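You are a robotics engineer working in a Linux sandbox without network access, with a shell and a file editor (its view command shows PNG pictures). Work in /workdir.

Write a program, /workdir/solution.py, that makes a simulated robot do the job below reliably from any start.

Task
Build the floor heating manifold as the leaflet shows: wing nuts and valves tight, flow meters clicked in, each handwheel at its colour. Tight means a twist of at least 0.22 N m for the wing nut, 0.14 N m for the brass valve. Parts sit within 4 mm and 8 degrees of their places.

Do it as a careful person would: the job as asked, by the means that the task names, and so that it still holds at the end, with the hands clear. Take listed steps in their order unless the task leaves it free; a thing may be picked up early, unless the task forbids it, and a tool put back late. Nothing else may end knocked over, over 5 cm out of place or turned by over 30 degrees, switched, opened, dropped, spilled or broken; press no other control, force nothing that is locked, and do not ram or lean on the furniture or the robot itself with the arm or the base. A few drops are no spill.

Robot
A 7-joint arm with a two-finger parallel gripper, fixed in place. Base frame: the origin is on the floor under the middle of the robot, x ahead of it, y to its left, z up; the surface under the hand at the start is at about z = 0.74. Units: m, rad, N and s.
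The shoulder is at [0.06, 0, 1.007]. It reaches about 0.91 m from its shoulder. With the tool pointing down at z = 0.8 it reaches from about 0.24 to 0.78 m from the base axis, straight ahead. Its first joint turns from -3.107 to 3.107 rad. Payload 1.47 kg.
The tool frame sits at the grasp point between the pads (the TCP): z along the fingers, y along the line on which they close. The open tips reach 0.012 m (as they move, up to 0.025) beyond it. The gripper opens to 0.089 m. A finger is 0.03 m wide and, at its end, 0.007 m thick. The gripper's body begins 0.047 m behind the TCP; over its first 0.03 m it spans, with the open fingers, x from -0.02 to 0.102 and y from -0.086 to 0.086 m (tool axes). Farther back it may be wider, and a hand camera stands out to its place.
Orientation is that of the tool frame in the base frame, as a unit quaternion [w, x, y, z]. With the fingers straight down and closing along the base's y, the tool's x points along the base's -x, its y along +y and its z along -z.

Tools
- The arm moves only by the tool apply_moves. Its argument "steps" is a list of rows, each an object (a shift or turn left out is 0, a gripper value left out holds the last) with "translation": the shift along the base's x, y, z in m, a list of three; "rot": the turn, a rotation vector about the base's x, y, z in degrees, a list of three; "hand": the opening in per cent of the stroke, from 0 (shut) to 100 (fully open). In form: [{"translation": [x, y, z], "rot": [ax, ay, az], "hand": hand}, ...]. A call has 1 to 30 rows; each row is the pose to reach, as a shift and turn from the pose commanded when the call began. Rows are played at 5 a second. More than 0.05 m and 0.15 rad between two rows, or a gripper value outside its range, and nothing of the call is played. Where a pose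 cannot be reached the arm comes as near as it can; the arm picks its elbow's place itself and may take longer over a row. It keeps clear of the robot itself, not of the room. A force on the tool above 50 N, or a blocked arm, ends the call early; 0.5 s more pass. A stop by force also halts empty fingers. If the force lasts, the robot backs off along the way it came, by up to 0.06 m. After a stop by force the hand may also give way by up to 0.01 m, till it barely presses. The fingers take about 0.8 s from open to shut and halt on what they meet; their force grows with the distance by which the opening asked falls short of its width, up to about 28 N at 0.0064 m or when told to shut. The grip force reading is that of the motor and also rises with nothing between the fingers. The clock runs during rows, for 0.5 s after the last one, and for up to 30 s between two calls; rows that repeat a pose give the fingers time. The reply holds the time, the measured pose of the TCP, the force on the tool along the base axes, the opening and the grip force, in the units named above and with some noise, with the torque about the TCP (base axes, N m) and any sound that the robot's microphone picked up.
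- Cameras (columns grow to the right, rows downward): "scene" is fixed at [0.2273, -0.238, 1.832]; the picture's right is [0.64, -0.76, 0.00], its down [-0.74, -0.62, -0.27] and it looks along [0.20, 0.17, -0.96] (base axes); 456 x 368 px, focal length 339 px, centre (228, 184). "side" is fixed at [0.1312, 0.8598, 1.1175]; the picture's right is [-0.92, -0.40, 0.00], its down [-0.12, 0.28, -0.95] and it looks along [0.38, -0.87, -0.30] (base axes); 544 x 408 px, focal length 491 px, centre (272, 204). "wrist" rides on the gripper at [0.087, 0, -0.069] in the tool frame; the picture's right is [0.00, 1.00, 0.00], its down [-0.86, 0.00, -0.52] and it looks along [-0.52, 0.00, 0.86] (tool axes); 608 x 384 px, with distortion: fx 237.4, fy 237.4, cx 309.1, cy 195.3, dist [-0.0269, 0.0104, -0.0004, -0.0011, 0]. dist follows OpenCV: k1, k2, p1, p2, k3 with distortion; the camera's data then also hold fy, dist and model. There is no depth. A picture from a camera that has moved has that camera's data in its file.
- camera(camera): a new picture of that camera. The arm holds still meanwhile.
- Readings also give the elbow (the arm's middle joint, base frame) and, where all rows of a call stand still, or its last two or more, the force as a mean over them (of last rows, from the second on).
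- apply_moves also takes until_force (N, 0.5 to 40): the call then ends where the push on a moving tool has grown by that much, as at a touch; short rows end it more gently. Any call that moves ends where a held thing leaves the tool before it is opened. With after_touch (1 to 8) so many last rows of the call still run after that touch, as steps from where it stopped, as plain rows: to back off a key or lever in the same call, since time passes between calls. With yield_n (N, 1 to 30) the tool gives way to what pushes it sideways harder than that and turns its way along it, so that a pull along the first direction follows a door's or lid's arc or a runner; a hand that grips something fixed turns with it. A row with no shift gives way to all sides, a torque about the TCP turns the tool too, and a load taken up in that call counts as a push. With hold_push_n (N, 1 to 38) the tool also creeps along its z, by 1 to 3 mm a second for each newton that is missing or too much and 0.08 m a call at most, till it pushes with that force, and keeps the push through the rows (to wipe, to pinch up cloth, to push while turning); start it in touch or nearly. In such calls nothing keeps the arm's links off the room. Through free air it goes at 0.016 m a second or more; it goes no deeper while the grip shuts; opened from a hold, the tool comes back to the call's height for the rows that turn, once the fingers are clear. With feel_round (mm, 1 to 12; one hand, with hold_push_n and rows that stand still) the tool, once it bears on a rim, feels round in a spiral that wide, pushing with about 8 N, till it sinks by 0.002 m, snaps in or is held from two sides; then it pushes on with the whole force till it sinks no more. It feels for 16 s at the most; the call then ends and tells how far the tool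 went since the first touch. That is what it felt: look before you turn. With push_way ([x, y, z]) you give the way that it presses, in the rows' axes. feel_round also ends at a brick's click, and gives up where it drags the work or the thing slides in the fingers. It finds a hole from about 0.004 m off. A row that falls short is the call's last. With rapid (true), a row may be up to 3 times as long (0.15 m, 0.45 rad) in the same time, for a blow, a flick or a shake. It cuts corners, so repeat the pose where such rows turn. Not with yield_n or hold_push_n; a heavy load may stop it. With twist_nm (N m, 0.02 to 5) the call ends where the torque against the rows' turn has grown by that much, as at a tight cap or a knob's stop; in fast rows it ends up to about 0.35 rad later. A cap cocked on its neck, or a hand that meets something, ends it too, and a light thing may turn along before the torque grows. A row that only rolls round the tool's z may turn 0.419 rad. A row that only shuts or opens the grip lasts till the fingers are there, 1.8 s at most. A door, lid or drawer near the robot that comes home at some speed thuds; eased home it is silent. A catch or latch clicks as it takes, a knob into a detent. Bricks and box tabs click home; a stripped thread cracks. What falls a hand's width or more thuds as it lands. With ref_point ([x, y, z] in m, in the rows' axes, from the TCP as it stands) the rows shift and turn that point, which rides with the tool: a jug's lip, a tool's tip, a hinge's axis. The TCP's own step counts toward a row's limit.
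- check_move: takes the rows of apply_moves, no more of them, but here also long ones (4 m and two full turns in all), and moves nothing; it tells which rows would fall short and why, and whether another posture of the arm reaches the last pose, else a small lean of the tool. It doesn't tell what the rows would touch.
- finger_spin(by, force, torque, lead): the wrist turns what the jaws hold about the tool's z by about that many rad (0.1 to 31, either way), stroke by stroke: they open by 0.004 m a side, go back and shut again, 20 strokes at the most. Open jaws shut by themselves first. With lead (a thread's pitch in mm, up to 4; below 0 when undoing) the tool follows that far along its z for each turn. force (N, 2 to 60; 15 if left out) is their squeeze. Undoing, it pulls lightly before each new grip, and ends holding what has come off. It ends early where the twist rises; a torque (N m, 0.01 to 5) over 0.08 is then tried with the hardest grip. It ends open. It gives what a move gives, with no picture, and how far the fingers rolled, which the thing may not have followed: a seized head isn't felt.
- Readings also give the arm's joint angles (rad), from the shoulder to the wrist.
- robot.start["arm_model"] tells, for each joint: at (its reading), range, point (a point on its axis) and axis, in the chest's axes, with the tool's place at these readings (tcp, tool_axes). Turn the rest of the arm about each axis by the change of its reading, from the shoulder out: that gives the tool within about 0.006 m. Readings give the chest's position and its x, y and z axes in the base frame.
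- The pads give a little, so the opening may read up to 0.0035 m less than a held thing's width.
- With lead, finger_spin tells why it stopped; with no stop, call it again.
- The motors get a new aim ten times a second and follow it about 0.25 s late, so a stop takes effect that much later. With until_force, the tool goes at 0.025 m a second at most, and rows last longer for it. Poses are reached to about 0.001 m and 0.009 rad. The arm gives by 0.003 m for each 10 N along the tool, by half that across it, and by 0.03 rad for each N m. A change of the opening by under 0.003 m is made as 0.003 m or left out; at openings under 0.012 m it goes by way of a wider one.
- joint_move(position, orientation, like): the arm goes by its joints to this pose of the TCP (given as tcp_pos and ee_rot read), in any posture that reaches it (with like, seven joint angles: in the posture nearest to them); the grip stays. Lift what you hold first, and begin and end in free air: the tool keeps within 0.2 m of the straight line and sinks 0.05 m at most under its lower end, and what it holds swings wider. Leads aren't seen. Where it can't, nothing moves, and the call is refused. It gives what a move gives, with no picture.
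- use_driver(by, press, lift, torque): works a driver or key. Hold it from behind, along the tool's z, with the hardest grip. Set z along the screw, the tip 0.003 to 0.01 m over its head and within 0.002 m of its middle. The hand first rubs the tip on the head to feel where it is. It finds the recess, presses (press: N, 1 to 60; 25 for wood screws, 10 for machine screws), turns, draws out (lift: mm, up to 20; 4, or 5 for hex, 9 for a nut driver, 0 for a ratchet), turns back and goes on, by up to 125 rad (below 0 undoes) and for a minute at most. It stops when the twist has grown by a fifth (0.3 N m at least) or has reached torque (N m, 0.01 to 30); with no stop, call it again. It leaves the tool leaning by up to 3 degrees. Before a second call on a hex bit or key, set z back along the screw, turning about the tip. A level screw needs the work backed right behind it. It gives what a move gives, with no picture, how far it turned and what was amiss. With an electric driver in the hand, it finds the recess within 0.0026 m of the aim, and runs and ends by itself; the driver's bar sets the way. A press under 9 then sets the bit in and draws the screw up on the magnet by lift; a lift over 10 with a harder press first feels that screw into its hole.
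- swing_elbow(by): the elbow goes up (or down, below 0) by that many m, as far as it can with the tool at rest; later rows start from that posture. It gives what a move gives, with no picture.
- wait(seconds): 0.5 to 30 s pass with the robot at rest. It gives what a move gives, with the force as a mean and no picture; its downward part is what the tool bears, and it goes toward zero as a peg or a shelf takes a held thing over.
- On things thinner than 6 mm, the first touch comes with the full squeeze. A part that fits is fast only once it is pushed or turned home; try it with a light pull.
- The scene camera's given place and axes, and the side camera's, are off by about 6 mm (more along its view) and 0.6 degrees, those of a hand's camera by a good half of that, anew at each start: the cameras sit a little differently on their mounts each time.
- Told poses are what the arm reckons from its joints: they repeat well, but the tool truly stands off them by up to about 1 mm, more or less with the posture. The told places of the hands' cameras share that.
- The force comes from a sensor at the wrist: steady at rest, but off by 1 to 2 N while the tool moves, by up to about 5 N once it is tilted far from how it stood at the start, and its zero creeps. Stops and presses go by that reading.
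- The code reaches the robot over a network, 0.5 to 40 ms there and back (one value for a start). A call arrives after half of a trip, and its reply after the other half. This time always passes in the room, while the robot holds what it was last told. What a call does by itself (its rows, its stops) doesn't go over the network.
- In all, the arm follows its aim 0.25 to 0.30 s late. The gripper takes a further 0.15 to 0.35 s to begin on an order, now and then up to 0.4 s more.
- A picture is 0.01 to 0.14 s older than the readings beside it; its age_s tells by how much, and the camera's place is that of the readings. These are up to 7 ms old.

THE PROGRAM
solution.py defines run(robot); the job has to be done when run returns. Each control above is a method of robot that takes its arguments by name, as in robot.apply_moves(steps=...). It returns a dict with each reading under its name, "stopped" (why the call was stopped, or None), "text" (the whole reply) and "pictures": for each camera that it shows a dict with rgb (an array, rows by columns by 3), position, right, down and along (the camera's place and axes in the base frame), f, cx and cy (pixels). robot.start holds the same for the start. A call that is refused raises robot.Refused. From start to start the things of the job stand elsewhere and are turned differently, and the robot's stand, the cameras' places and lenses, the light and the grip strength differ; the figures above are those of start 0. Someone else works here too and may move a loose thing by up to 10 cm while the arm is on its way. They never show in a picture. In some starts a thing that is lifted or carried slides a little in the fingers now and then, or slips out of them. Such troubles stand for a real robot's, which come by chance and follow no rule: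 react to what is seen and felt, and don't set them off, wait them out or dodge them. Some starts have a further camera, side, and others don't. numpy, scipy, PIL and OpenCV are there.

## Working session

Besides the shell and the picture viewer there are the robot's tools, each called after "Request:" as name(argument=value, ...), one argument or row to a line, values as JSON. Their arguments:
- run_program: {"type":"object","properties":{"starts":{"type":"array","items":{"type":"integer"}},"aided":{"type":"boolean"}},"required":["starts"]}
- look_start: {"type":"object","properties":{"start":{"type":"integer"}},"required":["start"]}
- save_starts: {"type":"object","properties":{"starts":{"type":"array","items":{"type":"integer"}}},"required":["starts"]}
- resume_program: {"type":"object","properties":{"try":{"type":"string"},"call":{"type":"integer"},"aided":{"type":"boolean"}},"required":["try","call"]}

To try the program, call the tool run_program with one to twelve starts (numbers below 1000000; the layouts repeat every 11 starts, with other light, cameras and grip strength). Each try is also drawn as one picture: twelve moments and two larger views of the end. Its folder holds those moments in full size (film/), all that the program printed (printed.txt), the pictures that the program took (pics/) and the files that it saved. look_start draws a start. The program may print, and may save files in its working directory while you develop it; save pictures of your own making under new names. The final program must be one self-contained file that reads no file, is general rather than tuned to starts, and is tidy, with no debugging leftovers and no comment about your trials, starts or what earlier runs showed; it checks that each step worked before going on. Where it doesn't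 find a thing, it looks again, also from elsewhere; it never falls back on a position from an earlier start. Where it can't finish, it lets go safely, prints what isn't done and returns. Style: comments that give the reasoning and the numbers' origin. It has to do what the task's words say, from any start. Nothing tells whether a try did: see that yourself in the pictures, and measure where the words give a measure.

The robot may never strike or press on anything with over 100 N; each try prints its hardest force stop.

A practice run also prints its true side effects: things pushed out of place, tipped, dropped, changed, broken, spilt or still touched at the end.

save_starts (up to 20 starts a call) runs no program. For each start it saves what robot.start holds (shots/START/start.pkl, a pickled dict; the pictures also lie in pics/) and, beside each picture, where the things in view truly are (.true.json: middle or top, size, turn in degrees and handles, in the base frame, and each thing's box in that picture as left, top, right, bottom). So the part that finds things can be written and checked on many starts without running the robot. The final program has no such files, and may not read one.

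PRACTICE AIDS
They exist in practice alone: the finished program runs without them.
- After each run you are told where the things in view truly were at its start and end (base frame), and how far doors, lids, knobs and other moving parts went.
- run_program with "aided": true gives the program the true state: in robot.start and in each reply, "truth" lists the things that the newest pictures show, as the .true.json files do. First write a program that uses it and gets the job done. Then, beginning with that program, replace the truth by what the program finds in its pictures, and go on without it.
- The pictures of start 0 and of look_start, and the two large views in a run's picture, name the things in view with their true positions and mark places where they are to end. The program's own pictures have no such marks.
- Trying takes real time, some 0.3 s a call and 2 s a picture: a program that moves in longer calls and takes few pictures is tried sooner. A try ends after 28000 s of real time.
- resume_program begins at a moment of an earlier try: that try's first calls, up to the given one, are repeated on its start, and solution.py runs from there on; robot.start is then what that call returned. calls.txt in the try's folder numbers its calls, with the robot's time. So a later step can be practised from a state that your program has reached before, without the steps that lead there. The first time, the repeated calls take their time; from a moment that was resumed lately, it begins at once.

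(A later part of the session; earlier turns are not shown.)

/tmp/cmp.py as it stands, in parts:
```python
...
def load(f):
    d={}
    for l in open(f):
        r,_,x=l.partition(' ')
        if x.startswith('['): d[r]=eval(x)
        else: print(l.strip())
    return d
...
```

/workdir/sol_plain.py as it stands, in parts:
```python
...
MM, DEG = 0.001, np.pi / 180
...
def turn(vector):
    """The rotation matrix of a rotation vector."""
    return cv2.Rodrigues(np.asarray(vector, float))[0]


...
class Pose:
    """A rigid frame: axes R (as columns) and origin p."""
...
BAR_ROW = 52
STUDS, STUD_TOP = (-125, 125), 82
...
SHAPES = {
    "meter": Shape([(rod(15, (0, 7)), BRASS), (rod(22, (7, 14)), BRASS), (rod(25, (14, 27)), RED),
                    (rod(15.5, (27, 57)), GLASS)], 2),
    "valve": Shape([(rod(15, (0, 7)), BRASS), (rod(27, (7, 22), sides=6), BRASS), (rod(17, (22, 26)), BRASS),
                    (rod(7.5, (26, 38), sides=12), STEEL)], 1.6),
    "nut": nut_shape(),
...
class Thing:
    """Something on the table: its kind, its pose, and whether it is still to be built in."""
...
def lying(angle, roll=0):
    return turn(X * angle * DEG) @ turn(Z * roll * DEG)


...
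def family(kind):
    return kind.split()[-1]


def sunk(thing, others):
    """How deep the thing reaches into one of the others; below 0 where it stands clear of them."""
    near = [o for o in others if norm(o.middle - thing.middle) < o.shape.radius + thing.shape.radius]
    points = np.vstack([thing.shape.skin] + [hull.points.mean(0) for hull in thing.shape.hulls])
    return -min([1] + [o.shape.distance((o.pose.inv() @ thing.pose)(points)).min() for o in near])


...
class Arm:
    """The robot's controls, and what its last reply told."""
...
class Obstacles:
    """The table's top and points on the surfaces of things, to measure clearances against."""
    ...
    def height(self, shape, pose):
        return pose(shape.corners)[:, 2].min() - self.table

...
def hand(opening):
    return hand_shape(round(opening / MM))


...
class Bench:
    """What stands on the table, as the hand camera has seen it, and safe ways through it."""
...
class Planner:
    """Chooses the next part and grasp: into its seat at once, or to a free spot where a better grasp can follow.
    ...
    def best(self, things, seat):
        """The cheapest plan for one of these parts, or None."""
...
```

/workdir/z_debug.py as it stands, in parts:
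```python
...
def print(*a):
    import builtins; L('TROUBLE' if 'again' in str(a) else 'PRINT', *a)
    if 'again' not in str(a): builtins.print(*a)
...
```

```bash
cd /workdir; for s in 219 216 213; do echo "== $s"; grep -v "^  #" runs/052_start$s/log.txt | awk '/install DONE strap/{n++} n>=2' | sed -E 's/; [a-z ]*(wheel|rack|meter)[^;]*//g' | grep -v "^load_has\|^grasp_is" | cut -c1-230 | head -75; done
```

```text
== 219
install DONE strap [125.7 0.4 66.0] tilt 0 t=193 (1.4s)
best nut [269.6 -181.2 8.0] tilt 90 cost 13.2 w 42.0 open 56.0 stand (0.3s)
confirm nut [269.4 -181.4 8.0] tilt 90 True score 0.97 seen 1.00 (0.1s)
best nut [269.4 -181.4 8.0] tilt 90 cost 13.2 w 42.0 open 56.0 stand (0.2s)
INJECT [345.2 55.0 16.0]
TROUBLE nut: injected; looking again
update missing {}; valve [237.9 19.1 28.0] tilt 0 0.67; valve [465.0 7.7 11.7] tilt 90 0.66; valve [292.0 20.8 28.0] tilt 0 0.65; valve [345.6 22.2 28.0] tilt 0 0.63; nut [297.4 -114.3 8.0] tilt 90 0.93; nut [342.2 62.4 23.0] tilt
best nut [297.4 -114.3 8.0] tilt 90 cost 13.3 w 42.0 open 56.0 stand (0.7s)
confirm nut [297.7 -113.3 8.0] tilt 90 True score 1.00 seen 1.00 (0.1s)
best nut [297.7 -113.3 8.0] tilt 90 cost 13.3 w 42.0 open 56.0 stand (0.4s)
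resting_place [550.0 -10.0 2.5] tilt 18 (0.5s)
   REFUSED joint_move it found no way there; nothing moved
best nut [549.3 -10.5 10.5] tilt 0 cost 0.2 w 16.0 open 30.0 build (0.1s)
confirm nut [549.2 -11.3 10.5] tilt 0 True score 0.67 seen 1.00 (0.1s)
best nut [549.2 -11.3 10.5] tilt 0 cost 0.2 w 16.0 open 30.0 build (0.0s)
install DONE nut [-125.0 0.0 84.5] tilt 0 t=451 (8.5s)
best None (1.3s)
update missing {}; valve [237.5 19.3 28.0] tilt 0 0.67; valve [464.9 7.9 11.7] tilt 90 0.66; valve [291.4 21.2 28.0] tilt 0 0.65; valve [345.3 22.6 28.0] tilt 0 0.63; nut [323.5 66.8 23.5] tilt 87 0.93 (3.4s)
best nut [323.5 66.8 23.5] tilt 87 cost 26.5 w 21.0 open 27.0 lay (1.8s)
confirm nut [324.0 67.0 23.5] tilt 87 True score 0.93 seen 1.00 (0.1s)
best nut [324.0 67.0 23.5] tilt 87 cost 16.2 w 42.0 open 51.0 stand (1.2s)
TROUBLE nut: it is not in the fingers as it should be; looking again
update missing {}; valve [237.4 19.3 28.0] tilt 0 0.67; valve [465.0 7.9 11.7] tilt 90 0.66; valve [291.5 21.0 28.0] tilt 0 0.65; valve [345.2 22.4 28.0] tilt 0 0.63; nut [324.7 60.2 23.1] tilt 120 0.77 (3.8s)
best None (1.4s)
update missing {}; valve [237.3 19.2 28.0] tilt 0 0.67; valve [464.8 8.0 11.7] tilt 90 0.66; valve [291.2 20.8 28.0] tilt 0 0.65; valve [345.2 22.4 28.0] tilt 0 0.63; nut [291.8 51.9 23.0] tilt 118 0.88 (3.8s)
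best None (1.6s)
best valve [345.2 22.4 28.0] tilt 0 cost 0.5 w 23.4 open 37.4 build (0.3s)
confirm valve [345.3 22.4 28.0] tilt 0 True score 0.79 seen 1.00 (0.1s)
best valve [345.3 22.4 28.0] tilt 0 cost 0.5 w 23.4 open 37.4 build (0.1s)
INJECT [-0.0 -100.0 12.0]
TROUBLE nut: injected; looking again
update missing {}; valve [236.9 19.6 28.0] tilt 0 0.67; valve [464.8 8.0 11.7] tilt 90 0.66; valve [290.8 21.1 28.0] tilt 0 0.65; nut [292.1 52.6 23.0] tilt 118 0.88; valve [-34.7 -109.5 23.7] tilt 90 0.62 (3.5s)
best None (1.5s)
update missing {}; valve [236.8 19.6 28.0] tilt 0 0.67; valve [465.0 8.2 11.7] tilt 90 0.66; valve [290.8 21.2 28.0] tilt 0 0.65; valve [-34.7 -109.5 23.7] tilt 90 0.62; nut [257.3 61.2 22.6] tilt 119 0.91 (3.4s)
best None (1.4s)
update missing {}; valve [233.1 17.7 28.0] tilt 0 0.67; valve [465.1 8.2 11.7] tilt 90 0.66; valve [287.7 20.6 28.0] tilt 0 0.65; valve [-34.6 -109.4 23.7] tilt 90 0.62; nut [219.4 47.9 23.0] tilt 119 0.88 (3.5s)
best None (1.5s)
update missing {}; valve [233.1 17.4 28.0] tilt 0 0.67; valve [465.0 8.0 11.7] tilt 90 0.66; valve [287.5 20.2 28.0] tilt 0 0.65; valve [-34.5 -109.3 23.7] tilt 90 0.62; nut [239.6 267.4 8.3] tilt 94 0.63 (3.6s)
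best None (0.2s)
best None (0.0s)
TROUBLE nut: none is in reach; looking again
update missing {'nut': 1}; valve [232.7 17.3 28.0] tilt 0 0.67; valve [465.1 8.2 11.7] tilt 90 0.66; valve [287.2 20.2 28.0] tilt 0 0.65; valve [-34.3 -109.0 23.7] tilt 90 0.62 (3.6s)
update missing {}; valve [232.7 17.2 28.0] tilt 0 0.67; valve [464.9 8.0 11.7] tilt 90 0.66; valve [287.2 20.2 28.0] tilt 0 0.65; valve [-34.5 -109.1 23.7] tilt 90 0.62; nut [237.7 265.6 8.0] tilt 90 0.68 (5.4s)
best None (0.5s)
best None (0.0s)
TROUBLE nut: none is in reach; looking again
update missing {}; valve [233.1 17.4 28.0] tilt 0 0.67; valve [465.6 8.0 11.7] tilt 90 0.66; valve [287.3 20.4 28.0] tilt 0 0.65; valve [-34.9 -109.9 23.7] tilt 90 0.62; nut [240.0 267.2 9.5] tilt 96 0.61 (3.2s)
update missing {'nut': 1}; valve [233.0 17.4 28.0] tilt 0 0.67; valve [465.0 7.6 11.7] tilt 90 0.66; valve [287.4 20.2 28.0] tilt 0 0.65; valve [-34.7 -109.9 23.7] tilt 90 0.62 (5.9s)
tumbled nut at [455.0 147.5 10.5] -> nut [467.1 150.4 32.4] tilt 49 0.41 (3.1s)
tumbled nut at [197.5 42.5 8.0] -> nut [198.4 42.4 18.2] tilt 138 0.34 (3.4s)
update missing {}; valve [233.0 17.4 28.0] tilt 0 0.67; valve [465.1 7.5 11.7] tilt 90 0.66; valve [287.4 20.2 28.0] tilt 0 0.65; valve [-34.7 -109.7 23.7] tilt 90 0.62; nut [239.8 267.8 8.5] tilt 106 0.62 (6.8s)
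update missing {}; valve [233.0 17.4 28.0] tilt 0 0.67; valve [465.0 7.7 11.7] tilt 90 0.66; valve [287.4 20.3 28.0] tilt 0 0.65; valve [-34.8 -109.7 23.7] tilt 90 0.62; nut [240.0 267.5 9.3] tilt 96 0.60 (8.4s)
best None (0.3s)
best None (0.0s)
TROUBLE nut: none is in reach; looking again
update missing {'nut': 1}; valve [233.5 17.7 28.0] tilt 0 0.67; valve [465.0 7.7 11.7] tilt 90 0.66; valve [287.7 20.6 28.0] tilt 0 0.65; valve [-34.8 -109.7 23.7] tilt 90 0.62 (2.5s)
update missing {'nut': 1}; valve [233.5 17.7 28.0] tilt 0 0.67; valve [465.2 7.9 11.7] tilt 90 0.66; valve [287.8 20.4 28.0] tilt 0 0.65; valve [-34.7 -109.9 23.7] tilt 90 0.62 (5.7s)
tumbled nut at [455.0 147.5 10.5] -> nut [467.3 150.4 32.3] tilt 46 0.40 (3.3s)
tumbled nut at [187.5 -235.0 8.0] -> nut [195.5 -250.4 13.0] tilt 42 0.34 (2.7s)
update missing {}; valve [233.5 17.7 28.0] tilt 0 0.67; valve [465.0 8.0 11.7] tilt 90 0.66; valve [287.8 20.4 28.0] tilt 0 0.65; valve [-34.7 -109.8 23.7] tilt 90 0.62; nut [243.4 267.8 13.1] tilt 32 0.59 (6.7s)
tumbled nut at [197.5 45.0 8.0] -> nut [200.0 42.8 12.8] tilt 158 0.34 (3.2s)
update missing {}; valve [233.5 17.7 28.0] tilt 0 0.67; valve [465.2 7.9 11.7] tilt 90 0.66; valve [287.6 20.5 28.0] tilt 0 0.65; valve [-34.7 -109.7 23.7] tilt 90 0.62; nut [243.4 267.8 13.1] tilt 32 0.59 (8.0s)
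best None (0.0s)
best None (0.0s)
TROUBLE nut: none is in reach; looking again
update missing {}; valve [233.4 17.8 28.0] tilt 0 0.67; valve [465.2 8.2 11.7] tilt 90 0.66; valve [287.6 20.7 28.0] tilt 0 0.65; valve [-35.0 -109.7 23.7] tilt 90 0.62; nut [-224.0 -39.5 8.0] tilt 90 0.61 (2.7s)
best nut [-224.0 -39.5 8.0] tilt 90 cost 13.2 w 42.0 open 56.0 stand (0.2s)
confirm nut [-222.5 -38.8 8.0] tilt 90 False score 0.02 seen 1.00 (0.1s)
TROUBLE nut: it is not where it was; looking again
update missing {'nut': 1}; valve [233.4 17.8 28.0] tilt 0 0.67; valve [465.2 8.2 11.7] tilt 90 0.66; valve [287.6 20.7 28.0] tilt 0 0.65; valve [-35.1 -108.8 23.7] tilt 90 0.62 (1.5s)
update missing {'nut': 1}; valve [233.0 17.3 28.0] tilt 0 0.67; valve [464.9 8.0 11.7] tilt 90 0.66; valve [287.3 20.1 28.0] tilt 0 0.65; valve [-34.9 -108.9 23.7] tilt 90 0.62 (5.6s)
tumbled nut at [197.5 42.5 8.0] -> nut [195.2 43.3 7.4] tilt 119 0.47 (3.3s)
tumbled nut at [460.0 147.5 10.5] -> nut [471.3 149.4 32.6] tilt 56 0.39 (2.9s)
update missing {'nut': 1}; valve [233.0 17.5 28.0] tilt 0 0.67; valve [464.9 7.7 11.7] tilt 90 0.66; valve [287.4 20.0 28.0] tilt 0 0.65; valve [-34.8 -109.0 23.7] tilt 90 0.62 (7.0s)
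tumbled nut at [175.0 150.0 10.5] -> nut [172.6 158.7 31.4] tilt 80 0.37 (2.7s)
== 216
install DONE strap [125.7 -1.0 66.0] tilt 0 t=230 (3.9s)
best nut [288.5 -190.5 8.0] tilt 90 cost 13.2 w 42.0 open 56.0 stand (0.3s)
confirm nut [288.8 -190.6 8.0] tilt 90 True score 0.98 seen 1.00 (0.1s)
best nut [288.8 -190.6 8.0] tilt 90 cost 13.2 w 42.0 open 56.0 stand (0.2s)
INJECT [347.0 57.8 16.0]
TROUBLE nut: injected; looking again
update missing {}; valve [188.0 -2.8 11.7] tilt 90 0.70; valve [346.4 24.1 28.0] tilt 0 0.67; valve [442.7 23.7 11.7] tilt 90 0.66; valve [293.5 25.1 28.0] tilt 0 0.62; nut [404.6 -159.1 8.0] tilt 90 0.93; nut [349.9 56.9 22.9] ti
best nut [404.6 -159.1 8.0] tilt 90 cost 13.4 w 42.0 open 56.0 stand (0.6s)
confirm nut [404.7 -158.7 8.0] tilt 90 True score 0.99 seen 1.00 (0.1s)
best nut [404.7 -158.7 8.0] tilt 90 cost 13.5 w 42.0 open 56.0 stand (0.3s)
resting_place [550.0 -85.0 2.5] tilt 18 (0.2s)
best nut [549.5 -85.0 10.5] tilt 0 cost 0.1 w 16.0 open 30.0 build (0.1s)
confirm nut [549.0 -86.1 10.5] tilt 0 True score 0.67 seen 1.00 (0.1s)
best nut [549.0 -86.1 10.5] tilt 0 cost 0.1 w 16.0 open 30.0 build (0.0s)
install DONE nut [-125.0 0.0 84.5] tilt 0 t=431 (7.9s)
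best None (1.6s)
update missing {}; valve [187.5 -2.8 11.7] tilt 90 0.70; valve [344.3 24.9 28.0] tilt 0 0.67; valve [442.9 23.5 11.7] tilt 90 0.66; valve [291.0 25.9 28.0] tilt 0 0.62; nut [311.6 59.9 21.7] tilt 118 0.85 (4.0s)
best None (1.3s)
update missing {}; valve [187.7 -2.6 11.7] tilt 90 0.70; valve [336.0 27.1 28.0] tilt 0 0.67; valve [442.8 24.0 11.7] tilt 90 0.66; valve [282.4 26.9 28.0] tilt 0 0.62; nut [274.0 65.2 22.3] tilt 122 0.81 (3.8s)
best None (1.0s)
update missing {}; valve [188.0 -2.7 11.7] tilt 90 0.70; valve [334.6 25.1 28.0] tilt 0 0.67; valve [442.5 23.6 11.7] tilt 90 0.66; valve [280.9 24.6 28.0] tilt 0 0.62; nut [257.0 38.7 23.3] tilt 88 0.75 (3.4s)
best None (1.3s)
best valve [334.6 25.1 28.0] tilt 0 cost 0.5 w 23.4 open 37.4 build (0.1s)
confirm valve [335.0 25.2 28.0] tilt 0 True score 0.77 seen 1.00 (0.1s)
best valve [335.0 25.2 28.0] tilt 0 cost 0.5 w 23.4 open 37.4 build (0.1s)
INJECT [0.0 -100.0 12.0]
TROUBLE nut: injected; looking again
update missing {}; valve [188.0 -2.2 11.7] tilt 90 0.70; valve [442.5 23.6 11.7] tilt 90 0.66; valve [281.4 24.3 28.0] tilt 0 0.62; nut [258.7 39.5 23.3] tilt 88 0.75; valve [-3.4 -101.6 31.0] tilt 0 0.62 (3.3s)
best None (1.3s)
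best valve [281.4 24.3 28.0] tilt 0 cost 11.3 w 23.4 open 37.4 stand (9.2s)
confirm valve [280.7 24.8 28.0] tilt 0 True score 0.77 seen 0.92 (0.1s)
best valve [280.7 24.8 28.0] tilt 0 cost 11.7 w 23.4 open 37.4 stand (9.8s)
resting_place [425.0 -60.0 0.0] tilt 0 (0.1s)
best nut [258.7 39.5 23.3] tilt 88 cost 26.5 w 21.0 open 27.0 lay (1.1s)
confirm nut [257.7 38.5 23.3] tilt 88 True score 0.97 seen 1.00 (0.1s)
best nut [257.7 38.5 23.3] tilt 88 cost 16.1 w 42.0 open 56.0 stand (0.6s)
TROUBLE nut: it is not in the fingers as it should be; looking again
update missing {}; valve [187.7 -2.6 11.7] tilt 90 0.70; valve [442.4 23.6 11.7] tilt 90 0.66; valve [426.0 -59.6 19.0] tilt 0 0.62; valve [-4.2 -102.4 31.0] tilt 0 0.62; nut [260.4 43.8 24.0] tilt 90 0.72 (3.5s)
best nut [260.4 43.8 24.0] tilt 90 cost 18.6 w 42.0 open 56.0 stand (0.6s)
confirm nut [260.1 43.8 24.0] tilt 90 True score 0.83 seen 1.00 (0.1s)
best nut [260.1 43.8 24.0] tilt 90 cost 18.5 w 42.0 open 56.0 stand (0.6s)
TROUBLE nut: it is not in the fingers as it should be; looking again
update missing {}; valve [187.7 -2.6 11.7] tilt 90 0.70; valve [442.5 23.7 11.7] tilt 90 0.66; valve [426.2 -59.4 19.0] tilt 0 0.62; valve [-4.2 -102.5 31.0] tilt 0 0.62; nut [259.5 49.5 22.0] tilt 121 0.79 (3.8s)
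best None (0.8s)
update missing {}; valve [187.7 -2.4 11.7] tilt 90 0.70; valve [442.5 23.4 11.7] tilt 90 0.66; valve [425.7 -59.5 19.0] tilt 0 0.62; valve [-2.6 -101.7 31.0] tilt 0 0.62; nut [243.5 24.6 23.6] tilt 87 0.76 (3.6s)
best nut [243.5 24.6 23.6] tilt 87 cost 26.3 w 21.0 open 27.0 lay (1.1s)
confirm nut [243.7 24.7 23.6] tilt 88 True score 0.94 seen 1.00 (0.1s)
best nut [243.7 24.7 23.6] tilt 88 cost 15.8 w 42.0 open 56.0 stand (0.6s)
TROUBLE nut: it is not in the fingers as it should be; looking again
update missing {}; valve [187.9 -2.6 11.7] tilt 90 0.70; valve [442.6 23.8 11.7] tilt 90 0.66; valve [426.1 -59.3 19.0] tilt 0 0.62; valve [-3.2 -102.1 31.0] tilt 0 0.62; nut [249.7 26.7 23.5] tilt 90 0.78 (3.9s)
best nut [249.7 26.7 23.5] tilt 90 cost 25.1 w 21.0 open 35.0 lay (1.1s)
confirm nut [249.4 27.1 23.5] tilt 90 True score 0.98 seen 1.00 (0.1s)
best nut [249.4 27.1 23.5] tilt 90 cost 18.4 w 42.0 open 56.0 stand (0.6s)
TROUBLE nut: it is not in the fingers as it should be; looking again
update missing {}; valve [188.0 -2.6 11.7] tilt 90 0.70; valve [442.6 23.8 11.7] tilt 90 0.66; valve [426.1 -59.4 19.0] tilt 0 0.62; valve [-3.4 -102.2 31.0] tilt 0 0.62; nut [256.2 27.7 23.6] tilt 89 0.79 (3.5s)
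best nut [256.2 27.7 23.6] tilt 89 cost 25.2 w 21.0 open 35.0 lay (1.1s)
confirm nut [255.8 27.7 23.6] tilt 89 True score 0.94 seen 1.00 (0.1s)
best nut [255.8 27.7 23.6] tilt 89 cost 20.3 w 42.0 open 56.0 stand (0.5s)
TROUBLE nut: it is not in the fingers as it should be; looking again
update missing {}; valve [188.0 -2.6 11.7] tilt 90 0.70; valve [442.3 23.9 11.7] tilt 90 0.66; valve [426.0 -59.5 19.0] tilt 0 0.62; valve [-3.7 -102.5 31.0] tilt 0 0.62; nut [262.2 28.3 22.9] tilt 90 0.78 (3.3s)
best nut [262.2 28.3 22.9] tilt 90 cost 26.2 w 21.0 open 27.0 lay (1.1s)
confirm nut [262.5 28.6 22.9] tilt 90 True score 0.90 seen 1.00 (0.1s)
best nut [262.5 28.6 22.9] tilt 90 cost 21.3 w 42.0 open 56.0 stand (1.3s)
TROUBLE nut: it is not in the fingers as it should be; looking again
update missing {'nut': 1}; valve [185.6 -6.7 11.7] tilt 90 0.70; valve [442.6 24.1 11.7] tilt 90 0.66; valve [426.3 -59.3 19.0] tilt 0 0.62; valve [-3.7 -102.5 31.0] tilt 0 0.62 (3.4s)
update missing {'nut': 1}; valve [185.5 -6.8 11.7] tilt 90 0.70; valve [442.8 24.1 11.7] tilt 90 0.66; valve [426.4 -59.5 19.0] tilt 0 0.62; valve [-2.8 -101.7 31.0] tilt 0 0.62 (5.9s)
tumbled nut at [270.0 22.5 10.5] -> nut [273.2 20.2 34.0] tilt 137 0.54 (3.0s)
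update missing {}; valve [185.5 -6.8 11.7] tilt 90 0.70; valve [442.8 24.1 11.7] tilt 90 0.66; valve [426.4 -59.5 19.0] tilt 0 0.62; valve [-3.4 -101.6 31.0] tilt 0 0.62; nut [155.2 284.4 12.9] tilt 107 0.58 (7.6s)
best None (0.4s)
best None (0.0s)
TROUBLE nut: none is in reach; looking again
update missing {'nut': 1}; valve [186.3 -7.4 11.7] tilt 90 0.70; valve [442.2 23.9 11.7] tilt 90 0.66; valve [426.5 -60.1 19.0] tilt 0 0.62; valve [-2.9 -102.1 31.0] tilt 0 0.62 (3.1s)
update missing {'nut': 1}; valve [186.3 -7.5 11.7] tilt 90 0.70; valve [442.6 23.6 11.7] tilt 90 0.66; valve [426.1 -60.0 19.0] tilt 0 0.62; valve [-2.9 -102.0 31.0] tilt 0 0.62 (5.9s)
tumbled nut at [270.0 20.0 10.5] -> nut [272.0 20.4 34.2] tilt 138 0.56 (2.8s)
best None (0.0s)
== 213
install DONE strap [124.1 0.3 66.0] tilt 0 t=208 (1.3s)
best nut [338.9 -175.9 8.0] tilt 90 cost 13.0 w 42.0 open 56.0 stand (0.3s)
confirm nut [338.7 -175.9 8.0] tilt 90 True score 0.94 seen 1.00 (0.1s)
best nut [338.7 -175.9 8.0] tilt 90 cost 13.0 w 42.0 open 56.0 stand (0.2s)
TROUBLE nut: stopped in row 3: the force on the tool passed its limit at 52 N (the readings are from after the stop); the commanded pose is now the measured one; looking again
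resting_place [450.0 -85.0 2.5] tilt 18 (0.2s)
update missing {}; valve [236.3 -10.9 11.7] tilt 90 0.66; valve [438.8 73.2 14.8] tilt 72 0.65; valve [375.1 -21.3 11.7] tilt 90 0.65; valve [325.9 -11.1 11.7] tilt 90 0.61; nut [257.2 -156.5 8.0] tilt 90 0.95; nut [451.8 -85.1 10
best nut [451.8 -85.1 10.5] tilt 0 cost 0.1 w 16.0 open 30.0 build (0.0s)
confirm nut [451.6 -84.6 10.5] tilt 0 True score 0.65 seen 1.00 (0.1s)
best nut [451.6 -84.6 10.5] tilt 0 cost 0.1 w 16.0 open 30.0 build (0.0s)
install DONE nut [-125.0 0.0 84.5] tilt 0 t=430 (4.3s)
best nut [257.2 -156.5 8.0] tilt 90 cost 13.3 w 42.0 open 56.0 stand (0.2s)
confirm nut [257.5 -156.4 8.0] tilt 90 True score 0.91 seen 1.00 (0.1s)
best nut [257.5 -156.4 8.0] tilt 90 cost 13.0 w 42.0 open 56.0 stand (0.2s)
INJECT [0.0 -100.0 12.0]
TROUBLE nut: injected; looking again
update missing {}; valve [235.3 -10.7 11.7] tilt 90 0.66; valve [438.8 73.2 14.8] tilt 72 0.65; valve [375.1 -21.3 11.7] tilt 90 0.65; valve [325.1 -11.2 11.7] tilt 90 0.61; nut [-9.4 -98.0 22.5] tilt 0 0.69 (2.8s)
best nut [-9.4 -98.0 22.5] tilt 0 cost 12.5 w 16.0 open 22.0 stand (1.9s)
confirm nut [-9.0 -97.6 22.5] tilt 0 True score 0.80 seen 0.53 (0.1s)
best nut [-9.0 -97.6 22.5] tilt 0 cost 12.9 w 16.0 open 22.0 stand (2.1s)
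TROUBLE nut: it is not in the fingers as it should be; looking again
update missing {}; valve [234.7 -10.7 11.7] tilt 90 0.66; valve [438.8 73.2 14.8] tilt 72 0.65; valve [375.1 -21.3 11.7] tilt 90 0.65; valve [324.4 -11.1 11.7] tilt 90 0.61; nut [-8.0 -98.1 22.5] tilt 0 0.70 (2.4s)
best nut [-8.0 -98.1 22.5] tilt 0 cost 14.6 w 16.0 open 22.0 stand (2.0s)
confirm nut [-7.2 -98.4 22.5] tilt 0 True score 0.89 seen 0.55 (0.1s)
best nut [-7.2 -98.4 22.5] tilt 0 cost 14.9 w 16.0 open 22.0 stand (2.0s)
TROUBLE nut: it is not in the fingers as it should be; looking again
update missing {}; valve [235.5 -10.5 11.7] tilt 90 0.66; valve [438.8 73.2 14.8] tilt 72 0.65; valve [375.1 -21.3 11.7] tilt 90 0.65; valve [325.3 -11.0 11.7] tilt 90 0.61; nut [-6.6 -98.2 22.5] tilt 0 0.69 (2.4s)
best nut [-6.6 -98.2 22.5] tilt 0 cost 16.5 w 16.0 open 22.0 stand (2.0s)
confirm nut [-6.2 -98.3 22.5] tilt 0 True score 0.90 seen 0.55 (0.1s)
best nut [-6.2 -98.3 22.5] tilt 0 cost 16.9 w 16.0 open 22.0 stand (2.2s)
TROUBLE nut: it is not in the fingers as it should be; looking again
update missing {}; valve [235.4 -10.5 11.7] tilt 90 0.66; valve [438.8 73.2 14.8] tilt 72 0.65; valve [375.1 -21.3 11.7] tilt 90 0.65; valve [325.7 -10.9 11.7] tilt 90 0.61; nut [-5.2 -98.2 22.5] tilt 0 0.70 (2.7s)
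best nut [-5.2 -98.2 22.5] tilt 0 cost 18.5 w 16.0 open 22.0 stand (1.9s)
confirm nut [-4.3 -97.7 22.5] tilt 0 True score 0.78 seen 0.53 (0.1s)
best nut [-4.3 -97.7 22.5] tilt 0 cost 18.9 w 16.0 open 22.0 stand (1.9s)
TROUBLE nut: it is not in the fingers as it should be; looking again
update missing {}; valve [235.5 -10.8 11.7] tilt 90 0.66; valve [438.8 73.2 14.8] tilt 72 0.65; valve [375.1 -21.3 11.7] tilt 90 0.65; valve [325.3 -11.1 11.7] tilt 90 0.61; nut [-3.9 -98.2 22.5] tilt 0 0.68 (2.3s)
best nut [-3.9 -98.2 22.5] tilt 0 cost 20.5 w 16.0 open 22.0 stand (2.0s)
confirm nut [-3.2 -97.6 22.5] tilt 0 True score 0.78 seen 0.53 (0.1s)
best nut [-3.2 -97.6 22.5] tilt 0 cost 20.9 w 16.0 open 22.0 stand (2.0s)
TROUBLE nut: it is not in the fingers as it should be; looking again
update missing {}; valve [235.4 -10.6 11.7] tilt 90 0.66; valve [438.8 73.2 14.8] tilt 72 0.65; valve [375.1 -21.3 11.7] tilt 90 0.65; valve [325.2 -10.8 11.7] tilt 90 0.61; nut [-2.1 -98.2 22.5] tilt 0 0.69 (2.3s)
best nut [-2.1 -98.2 22.5] tilt 0 cost 22.5 w 16.0 open 22.0 stand (1.9s)
confirm nut [-1.7 -97.7 22.5] tilt 0 True score 0.80 seen 0.53 (0.1s)
best nut [-1.7 -97.7 22.5] tilt 0 cost 22.8 w 16.0 open 22.0 stand (2.0s)
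TROUBLE nut: it is not in the fingers as it should be; looking again
update missing {}; valve [235.3 -10.5 11.7] tilt 90 0.66; valve [438.8 73.2 14.8] tilt 72 0.65; valve [375.1 -21.3 11.7] tilt 90 0.65; valve [325.2 -10.9 11.7] tilt 90 0.61; nut [-1.0 -98.0 22.5] tilt 0 0.69 (2.8s)
best nut [-1.0 -98.0 22.5] tilt 0 cost 24.5 w 16.0 open 22.0 stand (2.0s)
confirm nut [-0.8 -98.1 22.5] tilt 0 True score 0.92 seen 0.55 (0.1s)
best nut [-0.8 -98.1 22.5] tilt 0 cost 24.5 w 16.0 open 22.0 stand (2.0s)
TROUBLE nut: it is not in the fingers as it should be; looking again
update missing {}; valve [235.9 -10.1 11.7] tilt 90 0.66; valve [438.8 73.2 14.8] tilt 72 0.65; valve [375.1 -21.3 11.7] tilt 90 0.65; valve [326.1 -10.4 11.7] tilt 90 0.61; nut [-0.2 -98.2 22.5] tilt 0 0.69 (3.1s)
best nut [-0.2 -98.2 22.5] tilt 0 cost 26.5 w 16.0 open 22.0 stand (2.0s)
confirm nut [0.7 -98.1 22.5] tilt 0 True score 0.89 seen 0.55 (0.1s)
best nut [0.7 -98.1 22.5] tilt 0 cost 26.7 w 16.0 open 22.0 stand (2.1s)
TROUBLE nut: it is not in the fingers as it should be; looking again
update missing {}; valve [235.5 -10.3 11.7] tilt 90 0.66; valve [438.8 73.2 14.8] tilt 72 0.65; valve [375.1 -21.3 11.7] tilt 90 0.65; valve [325.2 -10.8 11.7] tilt 90 0.61; nut [2.0 -98.3 22.5] tilt 0 0.70 (3.1s)
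best nut [2.0 -98.3 22.5] tilt 0 cost 28.5 w 16.0 open 22.0 stand (2.0s)
confirm nut [2.4 -98.5 22.5] tilt 0 True score 0.86 seen 0.54 (0.1s)
best nut [2.4 -98.5 22.5] tilt 0 cost 28.5 w 16.0 open 22.0 stand (2.0s)
TROUBLE nut: it is not in the fingers as it should be; looking again
update missing {}; valve [235.2 -10.3 11.7] tilt 90 0.66; valve [438.8 73.2 14.8] tilt 72 0.65; valve [375.1 -21.3 11.7] tilt 90 0.65; valve [325.5 -10.5 11.7] tilt 90 0.61; nut [2.9 -98.2 22.5] tilt 0 0.71 (2.9s)
best nut [2.9 -98.2 22.5] tilt 0 cost 30.5 w 16.0 open 22.0 stand (2.0s)
confirm nut [3.5 -98.3 22.5] tilt 0 True score 0.78 seen 0.53 (0.1s)
best nut [3.5 -98.3 22.5] tilt 0 cost 30.5 w 16.0 open 22.0 stand (2.0s)
TROUBLE nut: it is not in the fingers as it should be; looking again
update missing {}; valve [235.4 -10.3 11.7] tilt 90 0.66; valve [438.8 73.2 14.8] tilt 72 0.65; valve [375.1 -21.3 11.7] tilt 90 0.65; valve [325.5 -10.7 11.7] tilt 90 0.61; nut [5.0 -98.0 22.5] tilt 0 0.71 (3.0s)
best nut [5.0 -98.0 22.5] tilt 0 cost 32.5 w 16.0 open 22.0 stand (2.1s)
confirm nut [5.7 -98.0 22.5] tilt 0 True score 0.89 seen 0.54 (0.1s)
best nut [5.7 -98.0 22.5] tilt 0 cost 32.6 w 16.0 open 22.0 stand (2.0s)
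TROUBLE nut: it is not in the fingers as it should be; looking again
update missing {}; valve [235.4 -10.1 11.7] tilt 90 0.66; valve [438.8 73.2 14.8] tilt 72 0.65; valve [375.2 -21.3 11.7] tilt 90 0.65; valve [325.3 -10.5 11.7] tilt 90 0.61; nut [6.4 -98.1 22.5] tilt 0 0.70 (2.9s)
best nut [6.4 -98.1 22.5] tilt 0 cost 32.5 w 16.0 open 22.0 stand (2.0s)
confirm nut [7.2 -97.9 22.5] tilt 0 True score 0.91 seen 0.54 (0.1s)
best nut [7.2 -97.9 22.5] tilt 0 cost 32.7 w 16.0 open 22.0 stand (2.1s)
```

```bash
cd /workdir; awk '/INJECT/{n++} n>=1' runs/052_start213/log.txt | awk '/^confirm/{m++} m==2' | cut -c1-190 | head -16; echo; awk '/best nut \[257.7 38.5/{m=1} m' runs/052_start216/log.txt | cut -c1-190 | head -12
cat > t28.py <<'E'
# plans for a nut in its rests, on the table and on the rack
import sys,pickle,time; from sol_plain import *
start=pickle.load(open('shots/300/start.pkl','rb'))
bR,bp,*_=pickle.load(open('/tmp/s219.pkl','rb')); board=Pose(bR,bp)
class R_: pass
r=R_(); r.start=start; arm=Arm(r); b=Bench(arm); b.board=board; b.table=bp[2]
base=[Thing(k,Pose(R,p),l) for k,R,p,l in pickle.load(open('/tmp/t219.pkl','rb')) if family(k) not in('nut','bar','strap')]
base+=[Thing(k, board @ Pose(p=(0, y * MM, 0.051)), False) for k, y in (("red bar", BAR_ROW), ("blue bar", -BAR_ROW))]
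base+=[Thing('strap', board @ Pose(p=(x*MM, 0, 0.068)), False) for x in STUDS]
g=board(np.array([(x,y,0) for x in np.arange(-.4,.6,.025) for y in np.arange(-.2,.15,.025)])); b.places,b.margins=g,np.full(len(g),0.1)
rack=[t for t in base if t.kind=='rack'][0]; P=Planner(b); seat=board@Pose(p=(0.125,0,0.074))
for name,at in (('table',board((0.3,-0.2,0))),('rack',rack.pose((0.05,0.02,0.016))),('rack2',rack.pose((-0.05,-0.02,0.016))),('board',board((0,-0.105,0.012)))):
  for tilt in 0,90,121:
    out=[]
    for yaw in range(0,360,60):
        R=turn(Z*yaw*DEG)@lying(tilt); S=SHAPES['nut']
        n=Thing('nut',Pose(R,at-R@S.middle*[1,1,0]-Z*(S.corners@R[2]).min())); b.things=base+[n]
        if sunk(n,[t for t in base if t.kind not in('rack','board')])>0: out.append('x'); continue
        p=P.best([n],seat)
        out.append('-' if p is None else '%s w%d h%.1f t%d'%(p.purpose,p.grasp.width*1000,(Obstacles(at[2]).height(hand(p.grasp.width),n.pose@p.grasp.tool))*1000,np.arccos(-(n.pose@p.grasp.tool).R[2,2])/DEG))
    print(name,tilt,' | '.join(out),flush=True)
E
OMP_NUM_THREADS=1 python t28.py
```

```text
confirm nut [-7.2 -98.4 22.5] tilt 0 True score 0.89 seen 0.55 (0.1s)
best nut [-7.2 -98.4 22.5] tilt 0 cost 14.9 w 16.0 open 22.0 stand (2.0s)
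  #311 t514 reach<pick<_pick  [-7.8 -106.8 69.2] q7 0.02 F [0.5 -0.8 0.1] Tz 0.01 o 21.6  stops so far: 1, the hardest at 52 N
  #312 t517 reach<pick<_pick {'until_force': 6} [-7.7 -108.0 38.3] q7 0.02 F [0.3 -0.7 0.0] Tz 0.01 o 21.6  stops so far: 1, the hardest at 52 N
  #313 t518 reach<pick<_pick {'until_force': 6} [-7.8 -106.7 39.5] q7 0.02 F [0.5 -0.9 -0.1] Tz 0.01 o 21.6  stops so far: 1, the hardest at 52 N
  #314 t518 reach<pick<_pick {'until_force': 6} [-7.8 -107.1 39.4] q7 0.02 F [0.1 -0.4 0.2] Tz 0.01 o 21.6  stops so far: 1, the hardest at 52 N
  #315 t520 fingers<pick<_pick  [-7.8 -107.1 39.4] q7 0.02 F [0.3 -0.6 0.1] Tz 0.00 o 15.6  stops so far: 1, the hardest at 52 N
  #316 pic 45 look<_look<grasp_is_off
grasp_is_off True 0.38 (0.1s)
  #317 t521 pick<_pick<advance {'until_force': 3} [-7.8 -107.1 39.4] q7 0.02 F [0.3 -0.9 0.5] Tz 0.00 o 15.6 STOP stops so far: 1, the hardest at 52 N
  #318 t522 fingers<release<pick  [-7.8 -107.1 39.4] q7 0.02 F [0.3 -0.6 0.4] Tz 0.01 o 21.6  stops so far: 1, the hardest at 52 N
  #319 t524 reach<release<pick  [-7.2 -106.7 90.2] q7 0.02 F [0.4 -0.9 0.1] Tz 0.00 o 21.6  stops so far: 1, the hardest at 52 N
TROUBLE nut: it is not in the fingers as it should be; looking again
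  #320 t526 let_go<install<_install  [-8.0 -106.6 119.4] q7 0.02 F [0.4 -0.6 0.2] Tz 0.00 o 21.6  stops so far: 1, the hardest at 52 N
  #321 t527 fingers<search<install  [-8.0 -106.4 119.4] q7 0.02 F [0.4 -0.6 -0.3] Tz 0.00 o 88.8  stops so far: 1, the hardest at 52 N
  #322 t529 swing<travel<gaze  [-8.7 -145.2 195.8] q7 -0.02 F [0.2 -0.4 0.0] Tz 0.03 o 88.8  stops so far: 1, the hardest at 52 N

best nut [257.7 38.5 23.3] tilt 88 cost 16.1 w 42.0 open 56.0 stand (0.6s)
  #336 t645 fingers<pick<_pick  [261.0 37.8 98.7] q7 0.16 F [-0.3 0.2 0.0] Tz 0.00 o 56.0  
  #337 t646 reach<travel<pick  [260.6 37.5 110.3] q7 0.16 F [-0.2 0.3 0.1] Tz 0.00 o 56.0  
  #338 t648 swing<travel<pick  [251.0 43.1 110.7] q7 -1.32 F [-0.2 0.1 0.2] Tz 0.00 o 56.0  
  #339 t650 reach<travel<pick  [250.7 42.1 96.8] q7 -1.31 F [-0.3 0.0 0.0] Tz 0.00 o 56.0  
  #340 t650 reach<pick<_pick  [251.1 43.2 72.2] q7 -1.32 F [-0.2 0.3 -0.1] Tz 0.00 o 56.0  
  #341 t652 reach<pick<_pick {'until_force': 6} [250.6 42.7 42.3] q7 -1.32 F [-0.2 0.2 0.2] Tz 0.01 o 56.0  
  #342 t655 fingers<pick<_pick  [251.0 45.1 47.1] q7 -1.31 F [0.2 1.0 7.1] Tz 0.02 o 26.8  
  #343 t656 pick<_pick<advance {'until_force': 3} [250.8 43.6 47.5] q7 -1.31 F [-0.4 -0.2 1.6] Tz -0.01 o 26.8 STOP 
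  #344 t657 fingers<release<pick  [250.4 42.5 47.1] q7 -1.31 F [-0.2 0.6 0.1] Tz 0.01 o 55.6  
  #345 t659 reach<release<pick  [250.6 42.6 97.0] q7 -1.31 F [-0.3 0.2 0.2] Tz 0.00 o 55.6  
TROUBLE nut: it is not in the fingers as it should be; looking again
table 0 build w16 h2.0 t0 | build w16 h2.0 t0 | build w16 h2.0 t0 | build w16 h2.0 t0 | build w16 h2.0 t0 | build w16 h2.0 t0
table 90 stand w42 h-0.2 t0 | stand w42 h-0.2 t0 | stand w42 h-0.2 t0 | stand w42 h-0.2 t0 | stand w42 h-0.2 t0 | stand w42 h-0.2 t0
table 121 - | - | - | - | - | -
rack 0 build w16 h2.0 t0 | build w16 h2.0 t0 | build w16 h2.0 t0 | build w16 h2.0 t0 | build w16 h2.0 t0 | build w16 h2.0 t0
rack 90 stand w42 h3.0 t0 | stand w42 h3.0 t0 | stand w42 h3.0 t0 | stand w42 h3.0 t0 | stand w42 h1.7 t5 | stand w42 h1.7 t5
rack 121 - | - | - | - | - | -
rack2 0 - | stand w42 h7.3 t0 | x | - | stand w42 h7.3 t0 | x
rack2 90 - | x | x | x | x | x
rack2 121 - | x | x | x | x | x
board 0 - | stand w16 h2.0 t0 | stand w42 h5.2 t5 | - | stand w16 h2.0 t0 | stand w42 h5.2 t5
board 90 - | lay w21 h3.0 t0 | - | - | lay w21 h3.0 t0 | stand w42 h1.7 t5
board 121 - | - | - | - | - | -
```

```bash
cd /workdir; for f in runs/0[2-5]*/log.txt; do awk -v f=$f '/^best/{b=$2" "$3} /^grasp_is_off True/{print f, b, $3}' $f; done | sed 's/runs.//; s/.log.txt//' | awk '{printf "%s %s %s | ", $1,$2,$NF}'; echo; cat runs/04[4]*/log.txt | grep "^grasp_is_off False" | wc -l
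```

```text
030_start160 strap 0.60 | 052_start213 nut 0.37 | 052_start213 nut 0.38 | 052_start213 nut 0.36 | 052_start213 nut 0.36 | 052_start213 nut 0.40 | 052_start213 nut 0.26 | 052_start213 nut 0.26 | 052_start213 nut 0.26 | 052_start213 nut 0.27 | 052_start213 nut 0.30 | 052_start213 nut 0.22 | 052_start213 nut 0.25 | 052_start213 nut 0.22 | 052_start213 nut 0.26 | 052_start213 nut 0.30 | 052_start213 nut 0.24 | 052_start213 nut 0.36 | 
362
```

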